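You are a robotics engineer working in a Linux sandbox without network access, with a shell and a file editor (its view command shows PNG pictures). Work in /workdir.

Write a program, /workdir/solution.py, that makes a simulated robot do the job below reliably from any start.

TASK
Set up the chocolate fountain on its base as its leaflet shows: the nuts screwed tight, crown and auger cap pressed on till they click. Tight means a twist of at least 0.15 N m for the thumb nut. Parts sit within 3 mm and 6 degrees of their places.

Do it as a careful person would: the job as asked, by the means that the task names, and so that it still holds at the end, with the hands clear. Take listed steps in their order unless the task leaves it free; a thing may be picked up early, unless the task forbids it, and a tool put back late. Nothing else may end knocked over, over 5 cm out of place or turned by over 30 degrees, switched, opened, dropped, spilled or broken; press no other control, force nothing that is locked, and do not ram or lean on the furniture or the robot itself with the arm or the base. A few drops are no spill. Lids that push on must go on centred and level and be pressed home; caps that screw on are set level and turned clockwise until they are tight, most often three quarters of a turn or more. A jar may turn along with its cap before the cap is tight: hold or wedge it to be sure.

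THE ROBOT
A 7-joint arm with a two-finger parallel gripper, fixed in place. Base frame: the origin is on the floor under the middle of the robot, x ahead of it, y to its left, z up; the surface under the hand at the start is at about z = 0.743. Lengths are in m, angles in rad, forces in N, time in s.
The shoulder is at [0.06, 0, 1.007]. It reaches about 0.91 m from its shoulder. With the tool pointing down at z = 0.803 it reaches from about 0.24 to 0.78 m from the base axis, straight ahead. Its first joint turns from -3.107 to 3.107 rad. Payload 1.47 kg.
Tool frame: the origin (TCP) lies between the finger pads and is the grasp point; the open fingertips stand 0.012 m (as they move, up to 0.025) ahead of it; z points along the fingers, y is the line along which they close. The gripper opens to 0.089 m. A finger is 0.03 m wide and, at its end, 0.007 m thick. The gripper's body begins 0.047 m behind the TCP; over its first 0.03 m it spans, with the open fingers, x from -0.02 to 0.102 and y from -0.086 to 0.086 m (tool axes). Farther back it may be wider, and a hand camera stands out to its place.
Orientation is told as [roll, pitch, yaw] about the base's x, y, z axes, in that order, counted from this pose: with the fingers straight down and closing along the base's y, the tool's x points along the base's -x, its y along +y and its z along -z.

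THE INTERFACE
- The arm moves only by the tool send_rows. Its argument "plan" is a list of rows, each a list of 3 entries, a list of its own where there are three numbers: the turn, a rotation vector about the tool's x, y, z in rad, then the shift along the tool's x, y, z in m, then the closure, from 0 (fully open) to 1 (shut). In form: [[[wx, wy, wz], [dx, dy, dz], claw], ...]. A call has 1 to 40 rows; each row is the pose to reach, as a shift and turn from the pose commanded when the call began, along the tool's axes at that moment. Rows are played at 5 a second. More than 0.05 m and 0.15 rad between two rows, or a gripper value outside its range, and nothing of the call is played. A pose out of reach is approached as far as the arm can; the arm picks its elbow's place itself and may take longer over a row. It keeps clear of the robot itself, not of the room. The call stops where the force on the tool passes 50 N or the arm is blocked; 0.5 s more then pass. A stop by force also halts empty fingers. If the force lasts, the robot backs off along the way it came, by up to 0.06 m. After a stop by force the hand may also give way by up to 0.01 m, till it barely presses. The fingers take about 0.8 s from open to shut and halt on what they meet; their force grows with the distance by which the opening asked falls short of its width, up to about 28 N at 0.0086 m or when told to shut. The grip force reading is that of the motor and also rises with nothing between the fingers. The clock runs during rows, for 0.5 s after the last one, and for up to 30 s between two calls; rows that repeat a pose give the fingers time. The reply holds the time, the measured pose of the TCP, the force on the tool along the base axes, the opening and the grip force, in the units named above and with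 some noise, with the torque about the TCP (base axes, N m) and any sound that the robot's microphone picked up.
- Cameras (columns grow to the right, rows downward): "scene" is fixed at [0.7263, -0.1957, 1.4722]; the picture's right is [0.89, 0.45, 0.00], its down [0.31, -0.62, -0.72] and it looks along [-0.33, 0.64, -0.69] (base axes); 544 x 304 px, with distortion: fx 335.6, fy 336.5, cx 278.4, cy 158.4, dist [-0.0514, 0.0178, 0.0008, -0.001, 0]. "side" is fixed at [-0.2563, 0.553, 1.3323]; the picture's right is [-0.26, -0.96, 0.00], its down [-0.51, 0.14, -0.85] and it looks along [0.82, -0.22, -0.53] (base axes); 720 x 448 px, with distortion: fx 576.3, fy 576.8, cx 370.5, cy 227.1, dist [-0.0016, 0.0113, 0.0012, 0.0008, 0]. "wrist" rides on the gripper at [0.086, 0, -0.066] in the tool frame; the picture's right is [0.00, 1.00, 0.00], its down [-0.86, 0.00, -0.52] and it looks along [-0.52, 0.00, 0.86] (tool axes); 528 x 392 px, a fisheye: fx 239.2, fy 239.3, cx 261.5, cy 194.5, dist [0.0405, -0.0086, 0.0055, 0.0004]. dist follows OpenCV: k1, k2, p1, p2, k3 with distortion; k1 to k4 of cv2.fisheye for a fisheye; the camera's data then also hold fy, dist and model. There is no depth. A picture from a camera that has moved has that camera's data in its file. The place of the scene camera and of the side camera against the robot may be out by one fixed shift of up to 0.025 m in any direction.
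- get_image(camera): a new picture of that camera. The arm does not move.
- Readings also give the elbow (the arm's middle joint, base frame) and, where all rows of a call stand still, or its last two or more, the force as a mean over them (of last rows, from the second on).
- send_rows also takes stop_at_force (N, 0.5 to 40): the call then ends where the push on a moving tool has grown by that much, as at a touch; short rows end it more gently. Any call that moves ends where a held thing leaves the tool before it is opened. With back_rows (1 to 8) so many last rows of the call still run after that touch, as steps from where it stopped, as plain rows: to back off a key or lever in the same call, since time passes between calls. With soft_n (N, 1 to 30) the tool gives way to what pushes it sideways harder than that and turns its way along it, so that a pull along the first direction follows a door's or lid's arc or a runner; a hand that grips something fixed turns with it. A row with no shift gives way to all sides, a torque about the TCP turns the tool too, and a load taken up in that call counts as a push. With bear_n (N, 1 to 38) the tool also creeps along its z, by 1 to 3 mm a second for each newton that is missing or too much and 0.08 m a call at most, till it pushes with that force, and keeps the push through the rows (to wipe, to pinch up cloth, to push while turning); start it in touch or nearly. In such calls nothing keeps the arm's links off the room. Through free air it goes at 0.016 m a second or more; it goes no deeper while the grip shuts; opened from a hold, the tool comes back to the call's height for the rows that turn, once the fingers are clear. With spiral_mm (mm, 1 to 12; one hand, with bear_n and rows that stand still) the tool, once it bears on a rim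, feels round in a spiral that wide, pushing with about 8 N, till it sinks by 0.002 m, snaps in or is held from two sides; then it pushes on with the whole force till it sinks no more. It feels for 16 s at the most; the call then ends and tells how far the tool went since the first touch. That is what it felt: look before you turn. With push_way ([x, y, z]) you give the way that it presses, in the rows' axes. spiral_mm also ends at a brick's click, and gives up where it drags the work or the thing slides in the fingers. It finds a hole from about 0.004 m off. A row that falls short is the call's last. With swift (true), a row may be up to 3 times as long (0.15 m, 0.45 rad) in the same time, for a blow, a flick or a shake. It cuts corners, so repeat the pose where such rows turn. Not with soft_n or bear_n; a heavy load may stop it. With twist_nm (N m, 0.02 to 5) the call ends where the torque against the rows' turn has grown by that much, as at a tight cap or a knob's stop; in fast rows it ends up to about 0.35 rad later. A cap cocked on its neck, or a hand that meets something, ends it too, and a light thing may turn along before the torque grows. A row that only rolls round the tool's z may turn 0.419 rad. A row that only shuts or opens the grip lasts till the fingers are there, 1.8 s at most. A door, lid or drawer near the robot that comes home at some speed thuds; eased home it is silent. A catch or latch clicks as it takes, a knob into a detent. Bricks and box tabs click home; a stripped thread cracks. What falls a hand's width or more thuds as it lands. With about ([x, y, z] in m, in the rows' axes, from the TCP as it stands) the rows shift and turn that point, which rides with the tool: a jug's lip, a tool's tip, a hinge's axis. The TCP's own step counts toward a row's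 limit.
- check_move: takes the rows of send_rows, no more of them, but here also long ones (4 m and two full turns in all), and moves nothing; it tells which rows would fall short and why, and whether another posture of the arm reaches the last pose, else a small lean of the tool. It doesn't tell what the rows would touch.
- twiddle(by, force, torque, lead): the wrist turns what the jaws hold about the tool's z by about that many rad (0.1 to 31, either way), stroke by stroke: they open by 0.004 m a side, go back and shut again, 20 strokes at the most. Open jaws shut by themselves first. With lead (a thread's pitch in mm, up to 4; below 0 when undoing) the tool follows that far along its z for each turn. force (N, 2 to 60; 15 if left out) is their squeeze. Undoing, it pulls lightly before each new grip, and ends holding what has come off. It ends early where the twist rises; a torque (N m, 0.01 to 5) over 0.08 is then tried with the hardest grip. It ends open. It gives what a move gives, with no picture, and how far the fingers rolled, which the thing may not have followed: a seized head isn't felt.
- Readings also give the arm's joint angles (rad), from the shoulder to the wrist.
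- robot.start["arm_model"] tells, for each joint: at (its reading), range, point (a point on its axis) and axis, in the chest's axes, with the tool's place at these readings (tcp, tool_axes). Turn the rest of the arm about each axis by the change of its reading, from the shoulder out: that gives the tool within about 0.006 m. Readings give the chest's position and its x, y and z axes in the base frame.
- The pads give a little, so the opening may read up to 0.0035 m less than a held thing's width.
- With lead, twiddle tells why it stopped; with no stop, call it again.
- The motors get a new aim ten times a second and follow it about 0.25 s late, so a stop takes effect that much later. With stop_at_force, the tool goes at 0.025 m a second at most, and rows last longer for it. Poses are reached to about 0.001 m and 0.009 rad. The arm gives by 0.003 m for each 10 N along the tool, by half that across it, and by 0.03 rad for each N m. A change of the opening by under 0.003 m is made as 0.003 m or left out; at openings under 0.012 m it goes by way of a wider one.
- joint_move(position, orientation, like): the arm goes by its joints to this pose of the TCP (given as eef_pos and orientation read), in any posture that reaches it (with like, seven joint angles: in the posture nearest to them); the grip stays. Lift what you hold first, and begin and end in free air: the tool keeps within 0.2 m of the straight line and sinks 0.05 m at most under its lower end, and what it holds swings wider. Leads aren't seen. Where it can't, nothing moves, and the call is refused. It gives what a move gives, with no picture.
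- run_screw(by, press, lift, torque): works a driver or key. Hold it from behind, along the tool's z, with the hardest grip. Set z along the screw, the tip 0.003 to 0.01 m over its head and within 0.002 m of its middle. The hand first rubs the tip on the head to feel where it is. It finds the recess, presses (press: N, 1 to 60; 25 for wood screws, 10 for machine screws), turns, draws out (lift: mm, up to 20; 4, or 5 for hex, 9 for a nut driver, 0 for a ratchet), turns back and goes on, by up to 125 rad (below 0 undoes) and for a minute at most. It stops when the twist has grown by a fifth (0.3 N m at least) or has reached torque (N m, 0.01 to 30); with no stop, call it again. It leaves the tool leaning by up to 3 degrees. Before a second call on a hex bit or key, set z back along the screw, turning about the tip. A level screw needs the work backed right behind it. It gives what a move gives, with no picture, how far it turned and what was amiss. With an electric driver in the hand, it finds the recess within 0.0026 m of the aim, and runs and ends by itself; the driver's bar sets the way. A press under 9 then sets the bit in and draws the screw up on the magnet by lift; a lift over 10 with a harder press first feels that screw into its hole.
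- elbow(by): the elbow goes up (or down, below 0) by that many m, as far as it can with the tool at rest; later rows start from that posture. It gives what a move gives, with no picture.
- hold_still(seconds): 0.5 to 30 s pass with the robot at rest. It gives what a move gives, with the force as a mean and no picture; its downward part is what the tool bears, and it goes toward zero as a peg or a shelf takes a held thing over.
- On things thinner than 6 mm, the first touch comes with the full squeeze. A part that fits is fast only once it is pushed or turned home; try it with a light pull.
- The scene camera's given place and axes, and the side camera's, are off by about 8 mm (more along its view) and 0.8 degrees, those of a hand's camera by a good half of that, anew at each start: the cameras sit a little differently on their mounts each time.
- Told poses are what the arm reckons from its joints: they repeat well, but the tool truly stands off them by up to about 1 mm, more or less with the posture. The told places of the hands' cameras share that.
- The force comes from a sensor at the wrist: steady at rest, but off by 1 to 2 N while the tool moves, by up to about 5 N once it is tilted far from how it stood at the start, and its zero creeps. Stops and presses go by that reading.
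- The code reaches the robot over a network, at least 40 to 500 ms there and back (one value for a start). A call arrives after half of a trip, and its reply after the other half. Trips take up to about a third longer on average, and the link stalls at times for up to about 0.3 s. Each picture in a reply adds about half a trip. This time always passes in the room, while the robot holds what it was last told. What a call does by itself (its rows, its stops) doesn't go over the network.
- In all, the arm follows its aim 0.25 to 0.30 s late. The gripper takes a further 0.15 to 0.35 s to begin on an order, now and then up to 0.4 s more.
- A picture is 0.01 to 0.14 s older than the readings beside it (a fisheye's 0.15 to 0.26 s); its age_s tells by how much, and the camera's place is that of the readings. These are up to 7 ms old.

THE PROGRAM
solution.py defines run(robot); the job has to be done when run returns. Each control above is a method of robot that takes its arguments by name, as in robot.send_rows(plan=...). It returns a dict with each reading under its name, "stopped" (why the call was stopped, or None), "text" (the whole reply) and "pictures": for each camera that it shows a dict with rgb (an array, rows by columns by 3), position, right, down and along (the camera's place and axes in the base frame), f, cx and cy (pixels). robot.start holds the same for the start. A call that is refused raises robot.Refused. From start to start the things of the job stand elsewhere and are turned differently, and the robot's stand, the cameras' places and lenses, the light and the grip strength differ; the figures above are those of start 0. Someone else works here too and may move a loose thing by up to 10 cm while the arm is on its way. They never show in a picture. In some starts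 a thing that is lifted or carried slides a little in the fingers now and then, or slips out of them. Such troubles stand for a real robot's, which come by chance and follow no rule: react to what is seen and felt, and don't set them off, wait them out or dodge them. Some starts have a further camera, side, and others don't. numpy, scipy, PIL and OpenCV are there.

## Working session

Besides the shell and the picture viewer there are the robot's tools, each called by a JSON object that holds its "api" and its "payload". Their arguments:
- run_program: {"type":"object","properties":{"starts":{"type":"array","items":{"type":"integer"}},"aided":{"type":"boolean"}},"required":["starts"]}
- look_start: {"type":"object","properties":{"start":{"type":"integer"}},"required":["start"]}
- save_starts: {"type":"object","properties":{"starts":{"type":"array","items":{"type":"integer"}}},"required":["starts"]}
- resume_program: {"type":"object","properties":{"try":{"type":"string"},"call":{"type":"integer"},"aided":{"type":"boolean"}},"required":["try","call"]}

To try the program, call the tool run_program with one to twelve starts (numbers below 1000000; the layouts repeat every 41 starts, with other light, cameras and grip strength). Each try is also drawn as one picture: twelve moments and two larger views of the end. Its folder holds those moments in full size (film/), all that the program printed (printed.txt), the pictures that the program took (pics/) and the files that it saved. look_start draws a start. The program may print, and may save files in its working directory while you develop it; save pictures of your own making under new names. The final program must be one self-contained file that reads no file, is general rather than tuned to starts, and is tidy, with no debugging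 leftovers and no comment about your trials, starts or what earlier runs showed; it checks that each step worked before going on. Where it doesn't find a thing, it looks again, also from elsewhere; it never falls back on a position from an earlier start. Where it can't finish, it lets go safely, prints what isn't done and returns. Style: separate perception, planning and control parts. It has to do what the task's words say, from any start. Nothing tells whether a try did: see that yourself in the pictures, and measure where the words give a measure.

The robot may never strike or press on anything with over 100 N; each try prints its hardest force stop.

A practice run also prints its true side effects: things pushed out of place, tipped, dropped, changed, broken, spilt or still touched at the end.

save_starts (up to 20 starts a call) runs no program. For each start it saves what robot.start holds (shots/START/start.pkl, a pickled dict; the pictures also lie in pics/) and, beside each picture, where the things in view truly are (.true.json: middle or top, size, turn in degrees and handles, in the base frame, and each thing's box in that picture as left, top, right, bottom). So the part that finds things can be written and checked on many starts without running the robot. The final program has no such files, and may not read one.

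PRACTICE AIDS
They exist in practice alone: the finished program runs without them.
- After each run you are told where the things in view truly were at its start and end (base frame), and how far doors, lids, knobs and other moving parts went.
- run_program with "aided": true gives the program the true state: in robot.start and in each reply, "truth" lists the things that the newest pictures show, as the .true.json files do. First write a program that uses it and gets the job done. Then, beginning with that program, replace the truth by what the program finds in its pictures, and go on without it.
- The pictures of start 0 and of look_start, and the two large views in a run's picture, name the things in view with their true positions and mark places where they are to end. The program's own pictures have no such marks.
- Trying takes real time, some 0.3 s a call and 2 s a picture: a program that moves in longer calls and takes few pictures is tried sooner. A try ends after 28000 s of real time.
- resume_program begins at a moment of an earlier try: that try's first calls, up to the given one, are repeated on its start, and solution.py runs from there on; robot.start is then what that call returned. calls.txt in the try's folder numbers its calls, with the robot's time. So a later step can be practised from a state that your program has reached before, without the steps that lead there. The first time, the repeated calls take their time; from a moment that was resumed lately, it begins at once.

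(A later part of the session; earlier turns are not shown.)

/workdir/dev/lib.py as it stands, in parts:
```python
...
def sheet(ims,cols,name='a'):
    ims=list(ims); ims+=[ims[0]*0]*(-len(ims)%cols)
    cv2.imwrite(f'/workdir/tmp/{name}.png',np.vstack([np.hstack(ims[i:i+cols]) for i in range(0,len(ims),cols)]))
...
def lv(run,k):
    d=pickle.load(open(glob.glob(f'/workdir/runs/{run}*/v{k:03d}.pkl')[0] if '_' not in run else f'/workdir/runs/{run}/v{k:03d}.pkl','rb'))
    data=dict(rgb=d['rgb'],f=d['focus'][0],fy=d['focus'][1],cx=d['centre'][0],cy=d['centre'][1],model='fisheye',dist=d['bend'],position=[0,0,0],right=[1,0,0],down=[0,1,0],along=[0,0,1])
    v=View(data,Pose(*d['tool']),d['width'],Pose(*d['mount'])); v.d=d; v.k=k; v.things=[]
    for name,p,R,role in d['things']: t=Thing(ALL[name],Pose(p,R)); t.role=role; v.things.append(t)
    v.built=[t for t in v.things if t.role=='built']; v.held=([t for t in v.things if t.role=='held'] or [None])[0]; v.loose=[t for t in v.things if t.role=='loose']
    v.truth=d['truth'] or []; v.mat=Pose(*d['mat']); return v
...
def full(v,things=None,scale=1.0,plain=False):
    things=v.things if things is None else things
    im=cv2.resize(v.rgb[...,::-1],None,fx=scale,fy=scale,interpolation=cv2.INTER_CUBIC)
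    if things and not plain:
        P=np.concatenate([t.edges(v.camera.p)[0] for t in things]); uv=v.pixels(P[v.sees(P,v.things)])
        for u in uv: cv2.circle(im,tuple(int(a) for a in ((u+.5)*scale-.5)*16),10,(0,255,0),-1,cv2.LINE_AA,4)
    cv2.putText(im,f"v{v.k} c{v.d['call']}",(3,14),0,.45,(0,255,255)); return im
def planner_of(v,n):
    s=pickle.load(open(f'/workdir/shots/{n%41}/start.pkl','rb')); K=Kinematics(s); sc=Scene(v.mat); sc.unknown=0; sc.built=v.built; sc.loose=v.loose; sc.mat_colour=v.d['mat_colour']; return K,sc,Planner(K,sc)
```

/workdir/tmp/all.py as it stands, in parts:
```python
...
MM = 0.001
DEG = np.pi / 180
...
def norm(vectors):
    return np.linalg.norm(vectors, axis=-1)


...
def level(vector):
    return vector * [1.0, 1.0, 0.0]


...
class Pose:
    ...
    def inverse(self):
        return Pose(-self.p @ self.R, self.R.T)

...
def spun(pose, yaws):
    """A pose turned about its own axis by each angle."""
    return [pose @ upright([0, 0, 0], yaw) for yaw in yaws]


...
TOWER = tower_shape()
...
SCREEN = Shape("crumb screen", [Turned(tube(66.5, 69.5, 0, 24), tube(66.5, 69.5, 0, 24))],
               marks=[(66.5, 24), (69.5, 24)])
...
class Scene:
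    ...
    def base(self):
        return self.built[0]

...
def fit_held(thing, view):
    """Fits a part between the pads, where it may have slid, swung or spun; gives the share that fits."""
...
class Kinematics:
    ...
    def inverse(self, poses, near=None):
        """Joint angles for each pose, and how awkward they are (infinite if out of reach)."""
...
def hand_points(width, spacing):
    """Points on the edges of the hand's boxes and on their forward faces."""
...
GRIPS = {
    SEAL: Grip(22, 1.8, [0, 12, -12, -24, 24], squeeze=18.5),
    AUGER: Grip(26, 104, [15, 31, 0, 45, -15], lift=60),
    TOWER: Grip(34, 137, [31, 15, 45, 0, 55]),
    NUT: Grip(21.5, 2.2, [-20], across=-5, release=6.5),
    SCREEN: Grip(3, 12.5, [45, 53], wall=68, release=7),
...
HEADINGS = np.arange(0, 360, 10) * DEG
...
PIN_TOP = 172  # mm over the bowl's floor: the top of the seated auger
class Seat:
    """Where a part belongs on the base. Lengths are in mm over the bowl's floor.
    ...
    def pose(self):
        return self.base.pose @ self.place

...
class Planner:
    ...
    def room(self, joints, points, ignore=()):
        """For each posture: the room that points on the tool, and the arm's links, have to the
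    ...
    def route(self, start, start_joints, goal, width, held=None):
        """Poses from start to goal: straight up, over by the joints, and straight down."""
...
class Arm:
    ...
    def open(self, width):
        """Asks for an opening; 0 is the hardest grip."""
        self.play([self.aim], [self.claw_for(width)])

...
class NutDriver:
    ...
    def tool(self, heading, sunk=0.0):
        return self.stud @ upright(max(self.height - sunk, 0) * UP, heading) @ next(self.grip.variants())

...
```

```bash
cd /workdir && cat > dev/t23.py <<'EOF'
exec(open('/workdir/dev/lib.py').read())
ims=[]
for s,k in ((2,52),(3,61),(4,40),(8,41)):
    v=lv(f'026_start{s}',k); K,sc,P=planner_of(v,s); th=v.held
    ih0=v.tool.inverse()@th.pose
    ims.append(full(v,scale=0.8))
    fit_held(th,v); ih=v.tool.inverse()@th.pose
    ims.append(full(v,scale=0.8))
    seat=Seat(sc.base,SCREEN,0,[PIN_TOP+14,30])
    for name,h in (('before',ih0),('after',ih)):
        tools=[p@h.inverse() for p in spun(seat.pose,HEADINGS)]
        j,c=K.inverse(tools); ok=np.isfinite(c)
        a,b=P.room(j[ok],hand_points(GRIPS[SCREEN].release,7*MM),[th])
        print(s,name,'tool on part',h.inverse().p*1e3,'lean',np.arccos(-h.inverse().R[2,2])/DEG,'reach',ok.sum(),'room',np.sort(a)[-3:]*1e3, 'w',v.width)
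sheet(ims,4)
EOF
python3 dev/t23.py | head -20
```

```text
2 before tool on part [-26.61  63.19  41.2 ] lean 44.82424104537295 reach 18 room [1. 1. 1.] w 0.0036
2 after tool on part [-30.1   60.94  36.7 ] lean 44.41014769352498 reach 19 room [-2.24 -2.24 -2.24] w 0.0036
3 before tool on part [66.87 15.08 40.79] lean 45.01110386298224 reach 26 room [1. 1. 1.] w 0.0035
3 after tool on part [66.22 16.62 39.39] lean 46.05001118265572 reach 24 room [-1.41 -1.41 -1.41] w 0.0035
4 before tool on part [50.16 46.68 40.71] lean 45.12057457834154 reach 29 room [1. 1. 1.] w 0.0029
4 after tool on part [47.23 49.08 40.95] lean 45.217939921490874 reach 30 room [-1. -1. -1.] w 0.0029
8 before tool on part [62.65 27.56 40.56] lean 44.83473499160254 reach 26 room [1. 1. 1.] w 0.0032
8 after tool on part [62.37 27.41 39.49] lean 45.284075913758876 reach 26 room [-1. -1. -1.] w 0.0032
```

View /workdir/tmp/a.png

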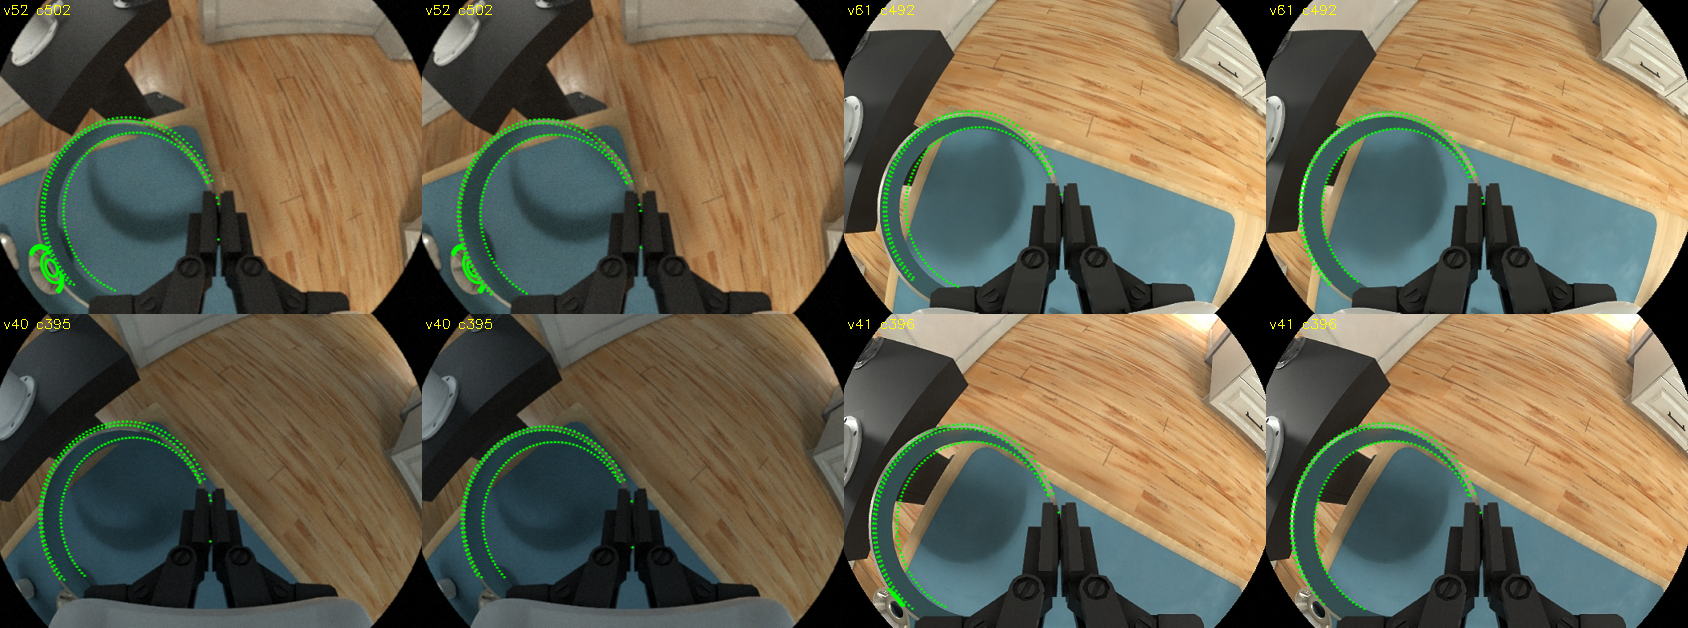

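```bash
cd /workdir && H=150 W=150 dev/T 026 3 3 7 | head -75
```

```text
== 3
 112 = fit_fountain <base [ 549.3 -216.7 816.6] t0.0 y0.0 s0.48> 0.2578
 115 = fit_held <tower [ 548. -215.9 996.3] t0.5 y-119.9 s0.35> 0.3539
 115 = fit_fountain <base [ 547.5 -216.8 816.6] t0.0 y0.0 s0.48> 0.1355
 115 TROUBLE bring the fountain is not seen where it was
 131 = fit_fountain <base [ 549.8 -216.5 815.5] t0.0 y0.1 s0.48> 0.2433
 134 = fit_held <tower [ 549.4 -216.5 995.5] t0.0 y-119.4 s0.50> 0.5047
 134 = fit_fountain <base [ 550.6 -215.1 815.5] t0.0 y0.1 s0.48> 0.1891
 134 TROUBLE bring the fountain is not seen where it was
 147 < put_down
 147 > pick <tower [530.1 39.8 763.1] t0.1 y89.8 s0.50> seat[ 550.1 -216.2 815.5]
 150 = refit <tower [530.1 39.8 763.1] t0.1 y89.8 s0.00> False
 150 TROUBLE pick the tower is no longer where it was
 483 = refit <crumb screen [365.2 10.2 743.9] t0.1 s0.82> True
 486 = refit <crumb screen [365.4 10.2 743.7] t0.1 s0.82> True
 492 = fit_held <crumb screen [365.1 7.9 787.7] t2.1 s0.77> 0.7697
 492 TROUBLE fit_next the crumb screen is held so that it cannot be put on
 503 = fit_fountain <base [ 550.1 -216.3 815. ] t0.0 y0.3 s0.48> 0.5806
 503 > turn_base_back
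 503 < turn_base_back
 503 TROUBLE fit_next the crumb screen is held so that it cannot be put on
== 7
 57 > pick <auger [469.7 33.1 742.9] t0.0 y-88.8 s0.47> seat[ 549.5 -106.5 824.6]
 60 = refit <auger [469.4 33.3 743.1] t0.1 y-89.1 s0.44> True
 63 = refit <auger [469.4 33.3 743.1] t0.1 y-89.1 s0.00> False
 63 TROUBLE pick the auger is no longer where it was
 120 > bring seat[ 549.6 -106.2 814.7]
 126 = fit_held <tower [ 557.6 -82.5 1006.1] t11.7 y40.1 s0.28> 0.2774
 126 = fit_fountain <base [ 549.3 -107.4 814.7] t0.0 y-0.3 s0.57> 0.1471
 126 TROUBLE bring the fountain is not seen where it was
 137 > bring seat[ 549.4 -106.2 815.3]
 141 = fit_held <tower [ 550.1 -105. 994.6] t0.4 y-95.7 s0.37> 0.3655
 141 = fit_fountain <base [ 549.1 -107.1 815.3] t0.0 y-0.5 s0.57> 0.1748
 141 TROUBLE bring the fountain is not seen where it was
 154 < put_down
 154 > pick <tower [581.2 90.4 763. ] t0.4 y-29.7 s0.48> seat[ 549.3 -106.4 815.8]
 159 = refit <tower [581.2 90.4 763. ] t0.4 y-29.7 s0.00> False
 159 TROUBLE pick the tower is no longer where it was
 192 = fit_fountain <base [ 549.3 -105.4 814.6] t0.0 y-0.3 s0.57> 0.4807
 195 = fit_held <tower [ 549.9 -105.6 994.8] t0.1 y119.9 s0.45> 0.4483
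 195 = fit_fountain <base [ 549.9 -105.1 814.7] t0.0 y-0.3 s0.57> 0.3489
 235 TROUBLE lower_to the tower does not go down
 250 < put_down
 250 > pick <tower [565.3 133.4 751.3] t0.4 y-29.8 s0.48> seat[ 549.7 -106.2 815. ]
 253 = refit <tower [565.3 133.4 751.3] t0.4 y-29.8 s0.00> False
 253 TROUBLE pick the tower is no longer where it was
 270 > pick <tower [579.4 128. 740.8] t0.1 y-58.5 s0.58> seat[ 549.4 -106.5 814.6]
 274 = refit <tower [579. 128.6 741.8] t0.3 y-58.9 s0.51> True
 277 = refit <tower [579. 128.6 741.8] t0.3 y-58.9 s0.00> False
 277 TROUBLE pick the tower is no longer where it was
```

```bash
cd /workdir && grep -E 'view [0-9]+' runs/026_start7/log.txt | awk '$1>=57 && $1<=280 {printf "%s:%s ", $1,$4}'; echo; grep -E 'view [0-9]+' runs/026_start3/log.txt | awk '$1>=100 && $1<=160 {printf "%s:%s ", $1,$4}'; echo; W=170 dev/L 026_start7 141 156 | grep -v travel | head -30;  W=170 dev/L 026_start7 195 206 | grep -v travel | head -30
```

```text
57:10 60:11 63:12 68:13 71:14 74:15 77:16 80:17 83:18 86:19 92:20 96:21 108:22 111:23 114:24 120:25 126:26 128:27 132:28 137:29 141:30 143:31 147:32 150:33 159:34 164:35 167:36 170:37 173:38 176:39 179:40 182:41 188:42 192:43 195:44 237:45 241:46 245:47 253:48 258:49 261:50 264:51 267:52 270:53 274:54 277:55 
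101:18 107:19 112:20 115:21 117:22 121:23 124:24 128:25 131:26 134:27 136:28 140:29 143:30 150:31 155:32 158:33 
 141 278.7 view 30
 141 278.7 = fit_held <tower [ 550. -105.8 995.1] t0.2 y-120.5 s0.29> -> <tower [ 550.1 -105. 994.6] t0.4 y-95.7 s0.37> 0.3655
 141 278.7 = fit_fountain <base [ 549.4 -106.2 815.3] t0.0 y-0.5 s0.57> -> <base [ 549.1 -107.1 815.3] t0.0 y-0.5 s0.57> 0.1748
 141 278.7 TROUBLE bring the fountain is not seen where it was
 141 278.7 > recover
 142 280.4 . hold 0 [ 547.5 -116.7 1150.3] F [-2.1 0.4 -2.6] T-0.24 h-101.9 w 33.5 g 28 q [-2.4 1.4 1.7]
 143 280.4 view 31
 143 280.4 = fit_held <tower [ 550.1 -105. 994.6] t0.4 y-95.7 s0.37> -> <tower [ 549.5 -105.9 999.2] t0.2 y-96.0 s0.48> 0.4796
 143 280.4 > lift_clear
 144 281.9 . send 2 [ 547.5 -116.4 1160.4] F [-2.2 0.2 -2.4] T-0.24 h-101.9 w 33.5 g 28 q [-2.4 1.4 1.7]
 144 281.9 < lift_clear cpu0
 144 281.9 > refind_fountain
 145 290.6 . send 38 [ 471.2 15.3 1014.5] F [ 1. 0.1 -3.7] T-0.10 h122.7 w 33.5 g 28 q [-2.3 2.5 0.8]
 146 291.7 . hold 0 [ 471.2 15.3 1014.6] F [ 1.2 0.3 -3.6] T-0.12 h122.7 w 33.5 g 28 q [-2.3 2.5 0.8]
 147 291.7 view 32
 148 298.4 . send 27 [ 427.5 -183.6 1013.7] F [-1.9 -0.2 -3.7] T-0.13 h-147.4 w 33.5 g 28 q [-2.6 2.4 1.3]
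 149 299.6 . hold 0 [ 427.5 -183.7 1013.9] F [-1.6 0. -3.3] T-0.12 h-147.4 w 33.5 g 28 q [-2.6 2.4 1.3]
 150 299.6 view 33
 150 299.6 = fit_fountain <base [ 549.4 -106.2 815.3] t0.0 y-0.5 s0.57> -> <base [ 549.3 -106.4 815.8] t0.0 y-0.7 s0.57> 0.4833
 150 299.6 = fit_fountain <base [ 549.4 -106.4 815.3] t0.0 y-0.5 s0.57> -> <base [ 549.3 -106.4 815.8] t0.0 y-0.7 s0.57> 0.4831
 150 299.6 < refind_fountain cpu4
 150 299.6 > put_down
 151 309.9 . send 30 [588.5 84.3 914.6] F [-1.1 1. -1.3] T0.02 h-35.4 w 33.5 g 28 q [-2.2 1.1 1.8]
 152 311.2 . send 15 {'stop_at_force': 4.0} [588.9 84. 914.1] F [-1.6 0.7 0.7] T0.01 h-35.3 w 33.5 g 27 q [-2.2 1.1 1.8] stopped in row 3: the force on the tool
 152 311.2 > release 0.0400
 153 312.5 . send 1 [589. 83.6 914.4] F [-1.3 0.3 1.5] T0.04 h-35.3 w 43.7 g 1 q [-2.2 1.1 1.9]
 154 313.9 . send 4 [588.6 84.7 953.7] F [-1.2 1.1 0.8] T0.02 h-35.3 w 43.7 g 0 q [-2.1 1. 1.9]
 154 313.9 < release <tower [581.2 90.4 763. ] t0.4 y-29.7 s0.48> cpu0
 154 313.9 < put_down cpu1
 154 313.9 < recover cpu5
 195 412.3 view 44
 195 412.3 = fit_held <tower [ 549.6 -105.7 994.8] t0.1 y120.0 s0.44> -> <tower [ 549.9 -105.6 994.8] t0.1 y119.9 s0.45> 0.4483
 195 412.3 = fit_fountain <base [ 549.3 -105.4 814.6] t0.0 y-0.3 s0.57> -> <base [ 549.9 -105.1 814.7] t0.0 y-0.3 s0.57> 0.3489
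 196 414.1 . send 3 [ 545.4 -107.7 1161.9] F [-1.4 0.2 -3. ] T-0.09 h-151.7 w 34.3 g 27 q [0.6 1.9 1.2]
 196 414.1 > lower_to seat[ 549.9 -105.1 814.7] 0.0250
 197 416.7 . send 40 {'stop_at_force': 4.0} [ 545.6 -107.6 1141.8] F [-1.5 0.5 -2.9] T-0.11 h-151.7 w 34.3 g 28 q [0.6 1.9 1.2] stopped in row 10: the force on the 
 198 417.8 . send 2 [ 545.6 -107.5 1144.3] F [-1.2 0.1 -3.2] T-0.08 h-151.7 w 34.3 g 28 q [0.6 1.9 1.2]
 199 419.0 . send 3 [ 545.3 -106.6 1144.4] F [-1.1 0. -3.3] T-0.07 h-151.7 w 34.3 g 28 q [0.6 1.9 1.2]
 200 420.4 . send 40 {'stop_at_force': 4.0} [ 545.9 -106.5 1141.9] F [-1.4 0. -3. ] T-0.07 h-151.6 w 34.3 g 28 q [0.6 1.9 1.2] stopped in row 3: the force on the t
 201 421.4 . send 2 [ 545.3 -107. 1145. ] F [-1.5 0.1 -3.3] T-0.08 h-151.7 w 34.3 g 28 q [0.6 1.9 1.2]
 202 422.7 . send 3 [ 545.3 -108.3 1145.2] F [-1.3 0.1 -3.1] T-0.08 h-151.2 w 34.3 g 28 q [0.6 1.9 1.2]
 203 424.0 . send 40 {'stop_at_force': 4.0} [ 545.1 -108.9 1141.7] F [-1.4 -0.2 -2.8] T-0.06 h-151.2 w 34.3 g 28 q [0.6 1.9 1.2] stopped in row 4: the force on the t
 204 425.1 . send 2 [ 545.2 -108.9 1144.6] F [-1.2 0.1 -3.4] T-0.08 h-151.2 w 34.3 g 28 q [0.6 1.9 1.2]
 205 426.4 . send 3 [ 546. -108.1 1144.6] F [-1.3 -0.3 -3.4] T-0.05 h-151.2 w 34.3 g 28 q [0.6 1.9 1.2]
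 206 427.7 . send 40 {'stop_at_force': 4.0} [ 546.9 -108.2 1141.7] F [-1.4 0.1 -3. ] T-0.07 h-151.2 w 34.3 g 28 q [0.6 1.9 1.2] stopped in row 4: the force on the t
```

```bash
cd /workdir && dev/V 026_start7 4 0.8 11 12 25 26 30 44 54 55 026_start3:20 026_start3:21 026_start3:26 026_start3:27; W=170 dev/L 026_start7 114 128 | head -40
```

```text
 114 231.4 view 24
 114 231.4 = refit <tower [614.4 73.2 741.8] t0.2 y-11.3 s0.46> -> <tower [614.2 72.9 741.8] t0.3 y-11.2 s0.50> True
 114 231.4 > travel P[617. 76.5 933. ]h239/31
 115 234.2 . send 5 [616.7 76.8 932.8] F [1. 0.4 0.2] T-0.05 h58.9 w 47.6 g 0 q [-1.7 1.1 1.9]
 115 234.2 < travel cpu0
 116 236.3 . send 7 {'stop_at_force': 4.0} [617.2 76.2 908.3] F [1.1 0.7 0.1] T-0.04 h58.9 w 47.6 g 0 q [-1.7 1.1 1.9]
 117 237.7 . send 1 [616.9 75.8 907.7] F [0.7 0.7 0.3] T-0.05 h58.9 w 34.3 g 28 q [-1.7 1.1 1.9]
 118 239.8 . send 7 [617.2 76.3 948.5] F [ 1. 0.4 -2.4] T-0.04 h58.9 w 34.3 g 28 q [-1.7 1.1 2. ]
 119 240.9 . hold 0 [617.1 76.3 948.3] F [ 1.3 0.3 -2.2] T-0.07 h58.9 w 34.3 g 28 q [-1.7 1.1 2. ]
 120 240.9 view 25
 120 240.9 = fit_held <tower [614.9 73.2 782.4] t0.2 y-11.2 s0.50> -> <tower [615.3 73.6 782.4] t0.1 y-11.5 s0.45> 0.4542
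 120 240.9 < pick cpu2
 120 240.9 > bring seat[ 549.6 -106.2 814.7]
 120 240.9 > travel P[ 550.8 -102.9 1160.5]h250/31
 121 246.6 . send 21 [ 551.5 -103. 1161.4] F [ 1.4 0.4 -2.4] T-0.08 h70.4 w 33.5 g 28 q [-1.9 1.2 1.9]
 122 247.9 . send 3 [ 551.6 -103.1 1160.5] F [ 1.2 0.4 -2.4] T-0.08 h70.3 w 33.5 g 28 q [-1.9 1.2 1.9]
 123 249.2 . send 3 [ 551.1 -102.3 1160. ] F [ 1.1 0.4 -2.5] T-0.07 h69.8 w 33.5 g 28 q [-1.9 1.2 1.9]
 123 249.2 < travel cpu0
 123 249.2 > lower_to seat[ 549.6 -106.2 814.7] 0.1800
 123 249.2 < lower_to h 179.5 cpu0
 124 250.4 . send 3 [ 551.1 -102.5 1160.3] F [ 1.2 0.6 -2.3] T-0.07 h69.8 w 33.5 g 28 q [-1.9 1.2 1.9]
 125 251.6 . hold 0 [ 551.1 -102.5 1160.2] F [ 0.9 0.6 -2.4] T-0.05 h69.8 w 33.5 g 28 q [-1.9 1.2 1.9]
 126 251.6 view 26
 126 251.6 = fit_held <tower [ 549.6 -105.9 994.3] t0.1 y-0.7 s0.45> -> <tower [ 557.6 -82.5 1006.1] t11.7 y40.1 s0.28> 0.2774
 126 251.6 = fit_fountain <base [ 549.6 -106.2 814.7] t0.0 y-0.4 s0.57> -> <base [ 549.3 -107.4 814.7] t0.0 y-0.3 s0.57> 0.1471
 126 251.6 TROUBLE bring the fountain is not seen where it was
 126 251.6 > recover
 127 253.3 . hold 0 [ 551.1 -102.5 1160.2] F [ 1.1 0.3 -2.5] T-0.07 h69.8 w 33.5 g 28 q [-1.9 1.2 1.9]
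 128 253.3 view 27
 128 253.3 = fit_held <tower [ 557.6 -82.5 1006.1] t11.7 y40.1 s0.28> -> <tower [ 557.3 -83.5 1005.9] t11.3 y51.0 s0.29> 0.2905
 128 253.3 > lift_clear
```

View /workdir/tmp/a.png

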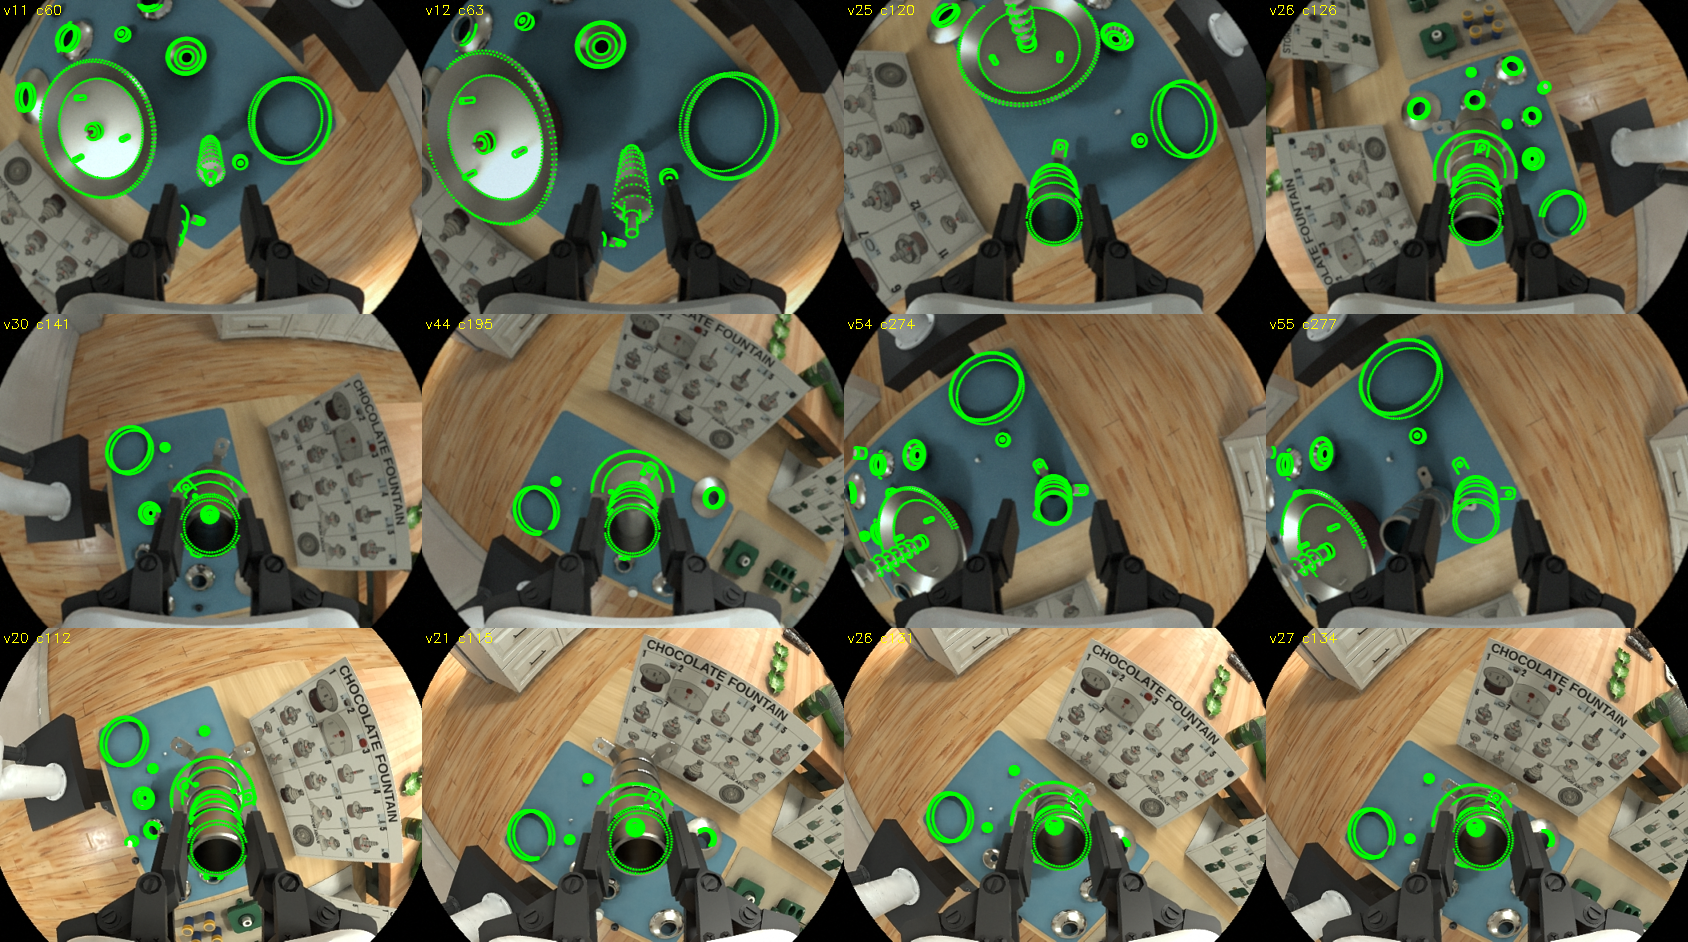

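```bash
cd /workdir && cat > dev/t24.py <<'EOF'
exec(open('/workdir/dev/lib.py').read())
for run,ks in (('026_start3',range(18,32)),('026_start7',list(range(25,35))+list(range(42,49)))):
    for k in ks:
        v=lv(run,k); t=[t for t in v.truth if t['name']=='fountain tower']
        if v.held:
            m=v.held.pose; 
            print(run[-1],k,'w%.1f'%(v.width*1e3),'lean%.0f'%(np.arccos(-v.tool.R[2,2])/DEG),'model',m.p*1e3,'t%.1f y%.0f'%(m.tilt/DEG,m.yaw/DEG),[(np.array(a['centre'])*1e3,a['tilt'],a['yaw'],a['foot_top_z']) for a in t])
EOF
python3 dev/t24.py | head -40; dev/V 026_start3 4 1.6 plain crop=150,60,380,330 19 20 21 26 026_start7:26 026_start7:30 026_start7:44 026_start7:12;  W=170 dev/L 026_start3 104 115 | head -30
```

```text
3 19 w34.1 lean31 model [557.19  42.49 782.79] t0.3 y-57 [(array([545.,  43., 862.]), 0, 93.0, [0.782, 0.941])]
3 20 w33.7 lean31 model [ 550.19 -216.24  996.86] t0.1 y-120 [(array([ 551., -181., 1083.]), 24, 34.0, [0.982, 1.184])]
3 21 w33.7 lean43 model [ 548.99 -216.93  996.3 ] t0.1 y-120 [(array([ 578., -187., 1080.]), 35, -8.0, [0.975, 1.186])]
3 22 w33.7 lean43 model [ 548.04 -215.94  996.33] t0.5 y-120 [(array([ 578., -187., 1080.]), 35, -8.0, [0.975, 1.186])]
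3 23 w33.7 lean41 model [500.14 -86.37 861.26] t1.8 y100 [(array([ 518., -110.,  934.]), 18, -104.0, [0.838, 1.031])]
3 24 w33.7 lean41 model [ 418.92 -264.31  861.06] t1.9 y-170 [(array([ 444., -246.,  928.]), 17, -15.0, [0.832, 1.025])]
3 25 w33.7 lean43 model [ 550.43 -216.55  995.75] t0.2 y-120 [(array([ 549., -194., 1061.]), 13, 37.0, [0.967, 1.154])]
3 26 w33.7 lean42 model [ 549.59 -217.42  995.7 ] t0.1 y-120 [(array([ 559., -198., 1068.]), 12, 6.0, [0.976, 1.16])]
3 27 w33.7 lean43 model [ 549.39 -216.46  995.9 ] t0.1 y-120 [(array([ 563., -199., 1069.]), 13, -2.0, [0.976, 1.161])]
3 28 w33.7 lean43 model [ 549.37 -216.5   995.54] t0.0 y-119 [(array([ 563., -199., 1069.]), 13, -2.0, [0.976, 1.161])]
3 29 w33.7 lean41 model [503.33 -85.88 851.66] t1.9 y139 [(array([ 517., -105.,  924.]), 11, -103.0, [0.833, 1.015])]
3 30 w33.7 lean41 model [ 419.24 -262.14  850.97] t2.0 y-131 [(array([ 438., -248.,  924.]), 11, -13.0, [0.833, 1.015])]
7 25 w34.3 lean31 model [614.88  73.17 782.41] t0.2 y-11 [(array([627.,  71., 862.]), 0, -101.0, [0.783, 0.942])]
7 26 w33.5 lean31 model [ 549.56 -105.93  994.35] t0.1 y-1 [(array([ 548., -144., 1085.]), 35, -97.0, [0.984, 1.185])]
7 27 w33.5 lean31 model [ 557.63  -82.5  1006.05] t11.7 y40 [(array([ 548., -144., 1085.]), 35, -97.0, [0.984, 1.185])]
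7 28 w33.5 lean41 model [474.72  10.17 858.13] t1.6 y104 [(array([497.,  -2., 932.]), 20, -46.0, [0.837, 1.027])]
7 29 w33.5 lean41 model [ 433.33 -180.82  857.74] t1.5 y-166 [(array([ 445., -160.,  930.]), 19, 44.0, [0.835, 1.025])]
7 30 w33.5 lean43 model [ 549.95 -105.78  995.11] t0.2 y-120 [(array([ 542.,  -85., 1068.]), 21, 90.0, [0.972, 1.164])]
7 31 w33.5 lean43 model [ 550.12 -105.01  994.58] t0.4 y-96 [(array([ 542.,  -85., 1068.]), 21, 90.0, [0.972, 1.164])]
7 32 w33.5 lean41 model [474.09   9.98 863.24] t1.7 y128 [(array([498.,  -4., 933.]), 22, -45.0, [0.836, 1.029])]
7 33 w33.5 lean41 model [ 432.06 -180.2   862.53] t1.8 y-141 [(array([ 446., -158.,  931.]), 21, 45.0, [0.836, 1.027])]
7 42 w34.3 lean31 model [563.2   80.01 782.1 ] t0.2 y-37 [(array([573.,  72., 862.]), 0, -127.0, [0.782, 0.941])]
7 43 w34.3 lean31 model [ 549.35 -106.55  994.06] t0.2 y120 [(array([ 541.,  -99., 1073.]), 3, 31.0, [0.991, 1.155])]
7 44 w34.3 lean34 model [ 549.57 -105.71  994.82] t0.1 y120 [(array([ 544.,  -96., 1074.]), 0, 30.0, [0.995, 1.153])]
7 45 w34.3 lean34 model [ 550.76 -103.53  974.64] t0.2 y120 [(array([ 545.,  -94., 1054.]), 0, 30.0, [0.975, 1.134])]
7 46 w34.3 lean41 model [484.9   -5.36 847.86] t6.9 y34 [(array([490.,   9., 928.]), 7, -56.0, [0.842, 1.013])]
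7 47 w34.3 lean41 model [ 451.87 -169.78  848.09] t7.5 y124 [(array([ 433., -168.,  925.]), 4, 36.0, [0.842, 1.009])]
 104 200.9 . send 1 [560.4 40.9 909.1] F [-0.1 -0.5 0.1] T-0.05 h-47.3 w 34.1 g 28 q [-0.1 1.6 1.5]
 105 202.9 . send 7 [560.1 40.3 948.8] F [-0.2 -0.1 -2.6] T-0.02 h-47.3 w 34.1 g 28 q [-0.1 1.5 1.6]
 106 203.9 . hold 0 [560.1 40.4 948.6] F [-0.2 -0.1 -2.5] T-0.02 h-47.3 w 34.1 g 27 q [-0.1 1.5 1.6]
 107 203.9 view 19
 107 203.9 = fit_held <tower [557.2 42.5 782.8] t0.3 y-57.3 s0.72> -> <tower [557.8 42.7 783.2] t0.2 y-57.3 s0.70> 0.6973
 107 203.9 < pick cpu2
 107 203.9 > bring seat[ 550.9 -216.3 816.7]
 107 203.9 > travel P[ 549.6 -220.1 1162.1]h70/31
 108 209.9 . send 24 [ 548.9 -219.7 1162. ] F [-0.4 -0.1 -2.4] T-0.02 h-109.9 w 33.7 g 28 q [-0.4 1.1 1.9]
 109 211.1 . send 3 [ 549.1 -219.7 1162.4] F [-0.4 -0.5 -2.5] T-0.03 h-109.7 w 33.7 g 28 q [-0.4 1. 1.9]
 109 211.1 < travel cpu0
 109 211.1 > lower_to seat[ 550.9 -216.3 816.7] 0.1800
 109 211.1 < lower_to h 180.3 cpu0
 110 212.3 . send 3 [ 549.1 -219.7 1162.4] F [-0.4 -0.4 -2.5] T-0.03 h-109.7 w 33.7 g 29 q [-0.4 1. 1.9]
 111 213.4 . hold 0 [ 549.1 -219.7 1162.3] F [-0.4 -0.4 -2.5] T-0.03 h-109.7 w 33.7 g 28 q [-0.4 1. 1.9]
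 112 213.4 view 20
 112 213.4 = fit_held <tower [ 550.2 -216.2 996.9] t0.1 y-119.7 s0.70> -> <tower [ 542.2 -238.9 1009. ] t11.6 y-80.8 s0.42> 0.4181
 112 213.4 = fit_fountain <base [ 550.9 -216.3 816.7] t0.0 y0.1 s0.48> -> <base [ 549.3 -216.7 816.6] t0.0 y0.0 s0.48> 0.2578
 113 216.6 . send 11 [ 539.8 -223.1 1150.5] F [-0.7 -0.4 -2.1] T0.00 h-148.9 w 33.7 g 28 q [-0.4 1.8 1.2]
 114 217.7 . hold 0 [ 539.8 -223.1 1150.6] F [-0.6 -0.4 -2. ] T0.00 h-148.9 w 33.7 g 28 q [-0.4 1.8 1.2]
 115 217.7 view 21
 115 217.7 = fit_held <tower [ 549. -216.9 996.3] t0.1 y-119.8 s0.42> -> <tower [ 548. -215.9 996.3] t0.5 y-119.9 s0.35> 0.3539
 115 217.7 = fit_fountain <base [ 549.3 -216.7 816.6] t0.0 y0.0 s0.48> -> <base [ 547.5 -216.8 816.6] t0.0 y0.0 s0.48> 0.1355
 115 217.7 TROUBLE bring the fountain is not seen where it was
 115 217.7 > recover
```

View /workdir/tmp/a.png

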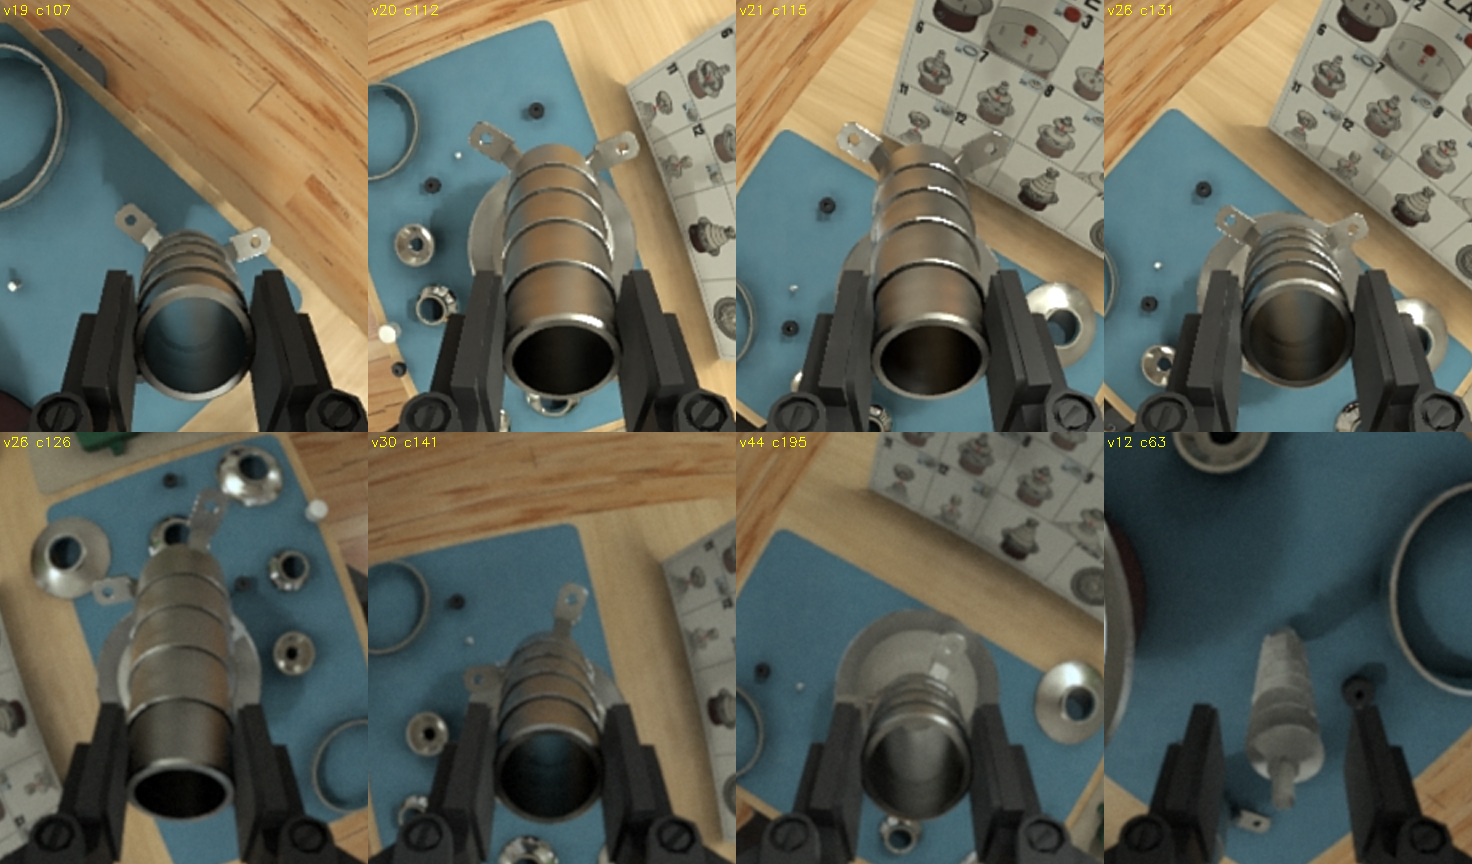

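```bash
cd /workdir && sed -n '108p' runs/026_start3/calls.txt | cut -c1-300; ls runs/026_start3 | grep -v pkl; cat > dev/t25.py <<'EOF'
exec(open('/workdir/dev/lib.py').read())
for s,k in ((3,19),(7,25),(7,42),(0,None),(8,None)):
    run=f'026_start{s}'
    if k is None: k=[j for j in range(15,30) if lv(run,j).held and lv(run,j).held.shape is TOWER][0]
    v=lv(run,k); v2=lv(run,k+1); K,sc,P=planner_of(v,s); th=v.held; fit_held(th,v); ih=v.tool.inverse()@th.pose
    j=K.inverse([v.tool])[0][0]
    poses=P.route(v.tool,j,v2.tool,v.width,th)
    print(s,k,len(poses))
    ax=sc.base.pose.p
    for p in poses:
        t=p@ih; print('   r %.0f z %.0f tilt %.0f'%(norm(level(t.p-ax))*1e3,(t.p[2]-ax[2])*1e3,t.tilt/DEG),end='')
    print()
EOF
python3 dev/t25.py | head -30
```

```text
108 209.9 s send_rows
calls.txt
film
film.png
log.txt
pics
printed.txt
solution.py
3 19 22
   r 259 z -14 tilt 0   r 230 z 11 tilt 5   r 201 z 38 tilt 10   r 173 z 67 tilt 14   r 145 z 97 tilt 19   r 119 z 130 tilt 24   r 94 z 163 tilt 29   r 71 z 198 tilt 33   r 52 z 235 tilt 38   r 42 z 272 tilt 42   r 46 z 310 tilt 47   r 61 z 348 tilt 51   r 60 z 323 tilt 45   r 56 z 298 tilt 40   r 51 z 276 tilt 34   r 44 z 255 tilt 28   r 36 z 236 tilt 22   r 27 z 219 tilt 17   r 18 z 204 tilt 11   r 9 z 191 tilt 6   r 1 z 180 tilt 0   r 1 z 180 tilt 0
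7 25 19
   r 191 z -32 tilt 0   r 210 z 6 tilt 6   r 226 z 46 tilt 12   r 241 z 88 tilt 18   r 253 z 131 tilt 23   r 262 z 175 tilt 29   r 270 z 219 tilt 35   r 275 z 264 tilt 41   r 279 z 308 tilt 46   r 281 z 352 tilt 52   r 252 z 320 tilt 45   r 220 z 290 tilt 39   r 186 z 263 tilt 32   r 150 z 240 tilt 25   r 112 z 219 tilt 19   r 75 z 203 tilt 12   r 37 z 189 tilt 6   r 0 z 180 tilt 0   r 0 z 180 tilt 0
7 42 30
   r 187 z -32 tilt 0   r 192 z -23 tilt 5   r 196 z -13 tilt 9   r 200 z -2 tilt 14   r 203 z 11 tilt 18   r 204 z 24 tilt 21   r 204 z 37 tilt 25   r 203 z 51 tilt 28   r 201 z 65 tilt 30   r 197 z 79 tilt 32   r 192 z 92 tilt 34   r 186 z 105 tilt 35   r 179 z 118 tilt 36   r 171 z 130 tilt 36   r 162 z 142 tilt 36   r 152 z 153 tilt 36   r 141 z 163 tilt 34   r 129 z 173 tilt 33   r 117 z 183 tilt 31   r 104 z 193 tilt 28   r 90 z 202 tilt 25   r 76 z 212 tilt 22   r 61 z 222 tilt 18   r 46 z 232 tilt 14   r 31 z 244 tilt 10   r 15 z 256 tilt 5   r 0 z 269 tilt 0   r 0 z 239 tilt 0   r 0 z 209 tilt 0   r 0 z 179 tilt 0
0 25 14
   r 222 z -13 tilt 0   r 202 z 17 tilt 1   r 182 z 47 tilt 1   r 161 z 77 tilt 1   r 140 z 107 tilt 1   r 118 z 136 tilt 1   r 95 z 164 tilt 1   r 72 z 192 tilt 1   r 49 z 219 tilt 1   r 25 z 245 tilt 1   r 0 z 270 tilt 0   r 0 z 240 tilt 0   r 0 z 210 tilt 0   r 0 z 180 tilt 0
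8 18 24
   r 186 z 2 tilt 0   r 186 z 37 tilt 0   r 186 z 72 tilt 0   r 186 z 107 tilt 0   r 162 z 125 tilt 6   r 138 z 145 tilt 11   r 115 z 166 tilt 16   r 93 z 190 tilt 21   r 76 z 214 tilt 27   r 64 z 240 tilt 32   r 62 z 267 tilt 37   r 69 z 295 tilt 42   r 82 z 323 tilt 47   r 98 z 352 tilt 52   r 93 z 324 tilt 47   r 86 z 298 tilt 41   r 77 z 274 tilt 35   r 66 z 252 tilt 29   r 54 z 233 tilt 23   r 41 z 216 tilt 17   r 28 z 201 tilt 11   r 14 z 190 tilt 6   r 1 z 180 tilt 0   r 1 z 180 tilt 0
```

```bash
cd /workdir && W=165 dev/L 026_start10 | awk '$1>=505 && $1<=1130' | grep -v -E 'fit_held|refit' | sed 's/<[a-z ]*\[[^>]*> -> //' | head -60
```

```text
 505 1017.2 = fit_fountain <base [648. 348.7 814.6] t0.0 y45.0 s0.52> 0.3806
 505 1017.2 = fit_seated <thumb nut [660.4 300.6 819.4] t2.5 s0.46> 0.4562
 505 1017.2 < sits True cpu0
 505 1017.2 < fit_next DONE 5 cpu2
 505 1017.2 > fit_next
 505 1017.2 > turn_base 1.2217 [0.6265, 0.336, 0.8146]
 512 1043.9 > refind_fountain
 519 1058.8 = fit_fountain <base [621.9 326.9 813.6] t0.0 y93.4 s0.52> 0.4505
 519 1058.8 = fit_fountain <base [621.9 326.9 813.6] t0.0 y93.4 s0.52> 0.4495
 519 1058.8 < refind_fountain cpu3
 519 1058.8 < turn_base cpu5
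 519 1058.8 > turn_base 0.3491 [0.6264, 0.3362, 0.8146]
 525 1079.3 > refind_fountain
 531 1093.4 = fit_fountain <base [635.7 325.2 813.4] t0.0 y111.6 s0.52> 0.4088
 531 1093.4 = fit_fountain <base [635.7 325.2 813.4] t0.0 y111.6 s0.52> 0.4108
 531 1093.4 < refind_fountain cpu4
 531 1093.4 < turn_base cpu4
 531 1093.4 > pick <thumb nut [502.1 447.4 742.2] t2.8 s0.66> None
 543 1117.1 > bring seat[617.4 371.4 817.4]
 545 1127.8 > lower_to seat[617.4 371.4 817.4] 0.0190
 545 1127.8 < lower_to h 18.6 cpu0
 548 1130.2 = fit_fountain <base [635.2 325. 814.5] t0.0 y112.1 s0.52> 0.3815
 551 1132.8 = fit_fountain <base [635.3 325.1 814.7] t0.0 y112.1 s0.52> 0.3848
 552 1134.4 > lower_to seat[616.6 371.2 818.7] 0.0040 0.0045
 590 1182.0 TROUBLE lower_to the thumb nut does not go down
 590 1182.0 > recover
 592 1183.1 > lift_clear
 593 1184.6 < lift_clear cpu0
 593 1184.6 > refind_fountain
 600 1200.0 = fit_fountain <base [636.1 325.2 813.7] t0.0 y113.1 s0.52> 0.4095
 600 1200.0 = fit_fountain <base [636. 325.1 813.7] t0.0 y113.2 s0.52> 0.4102
 600 1200.0 < refind_fountain cpu3
 600 1200.0 < recover cpu3
 600 1200.0 > fit_next
 600 1200.0 > bring seat[616.5 370.8 817.7]
 601 1209.2 > lower_to seat[616.5 370.8 817.7] 0.0190
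 601 1209.2 < lower_to h 18.8 cpu0
 604 1211.6 = fit_fountain <base [635.3 324.9 814.3] t0.0 y113.4 s0.52> 0.4248
 605 1213.2 > lower_to seat[615.5 370.5 818.3] 0.0040 0.0045
 618 1230.0 < lower_to h 6.3 cpu0
 619 1233.7 > release
 620 1235.0 > screw_down <thumb nut [614.6 368.5 824.5] t0.1 s0.38> seat[615.5 370.5 818.3]
 896 1730.0 > tighten
 900 1736.0 < tighten False h6.1 [-0.0] cpu0
 902 1739.6 > tighten
 906 1746.0 < tighten False h6.1 [0.0] cpu0
 908 1749.5 > tighten
 912 1755.9 < tighten False h6.1 [0.03] cpu0
 914 1759.4 > tighten
 918 1765.4 < tighten False h6.1 [0.0] cpu0
 920 1768.9 > tighten
 924 1775.1 < tighten False h6.1 [0.01] cpu0
 926 1779.0 > tighten
 930 1785.4 < tighten False h6.1 [0.0] cpu0
 932 1789.2 > tighten
 936 1795.3 < tighten False h6.1 [0.01] cpu0
 938 1798.9 > tighten
 942 1805.3 < tighten False h6.1 [-0.0] cpu0
 944 1808.8 > tighten
 948 1815.2 < tighten False h6.1 [-0.0] cpu0
```

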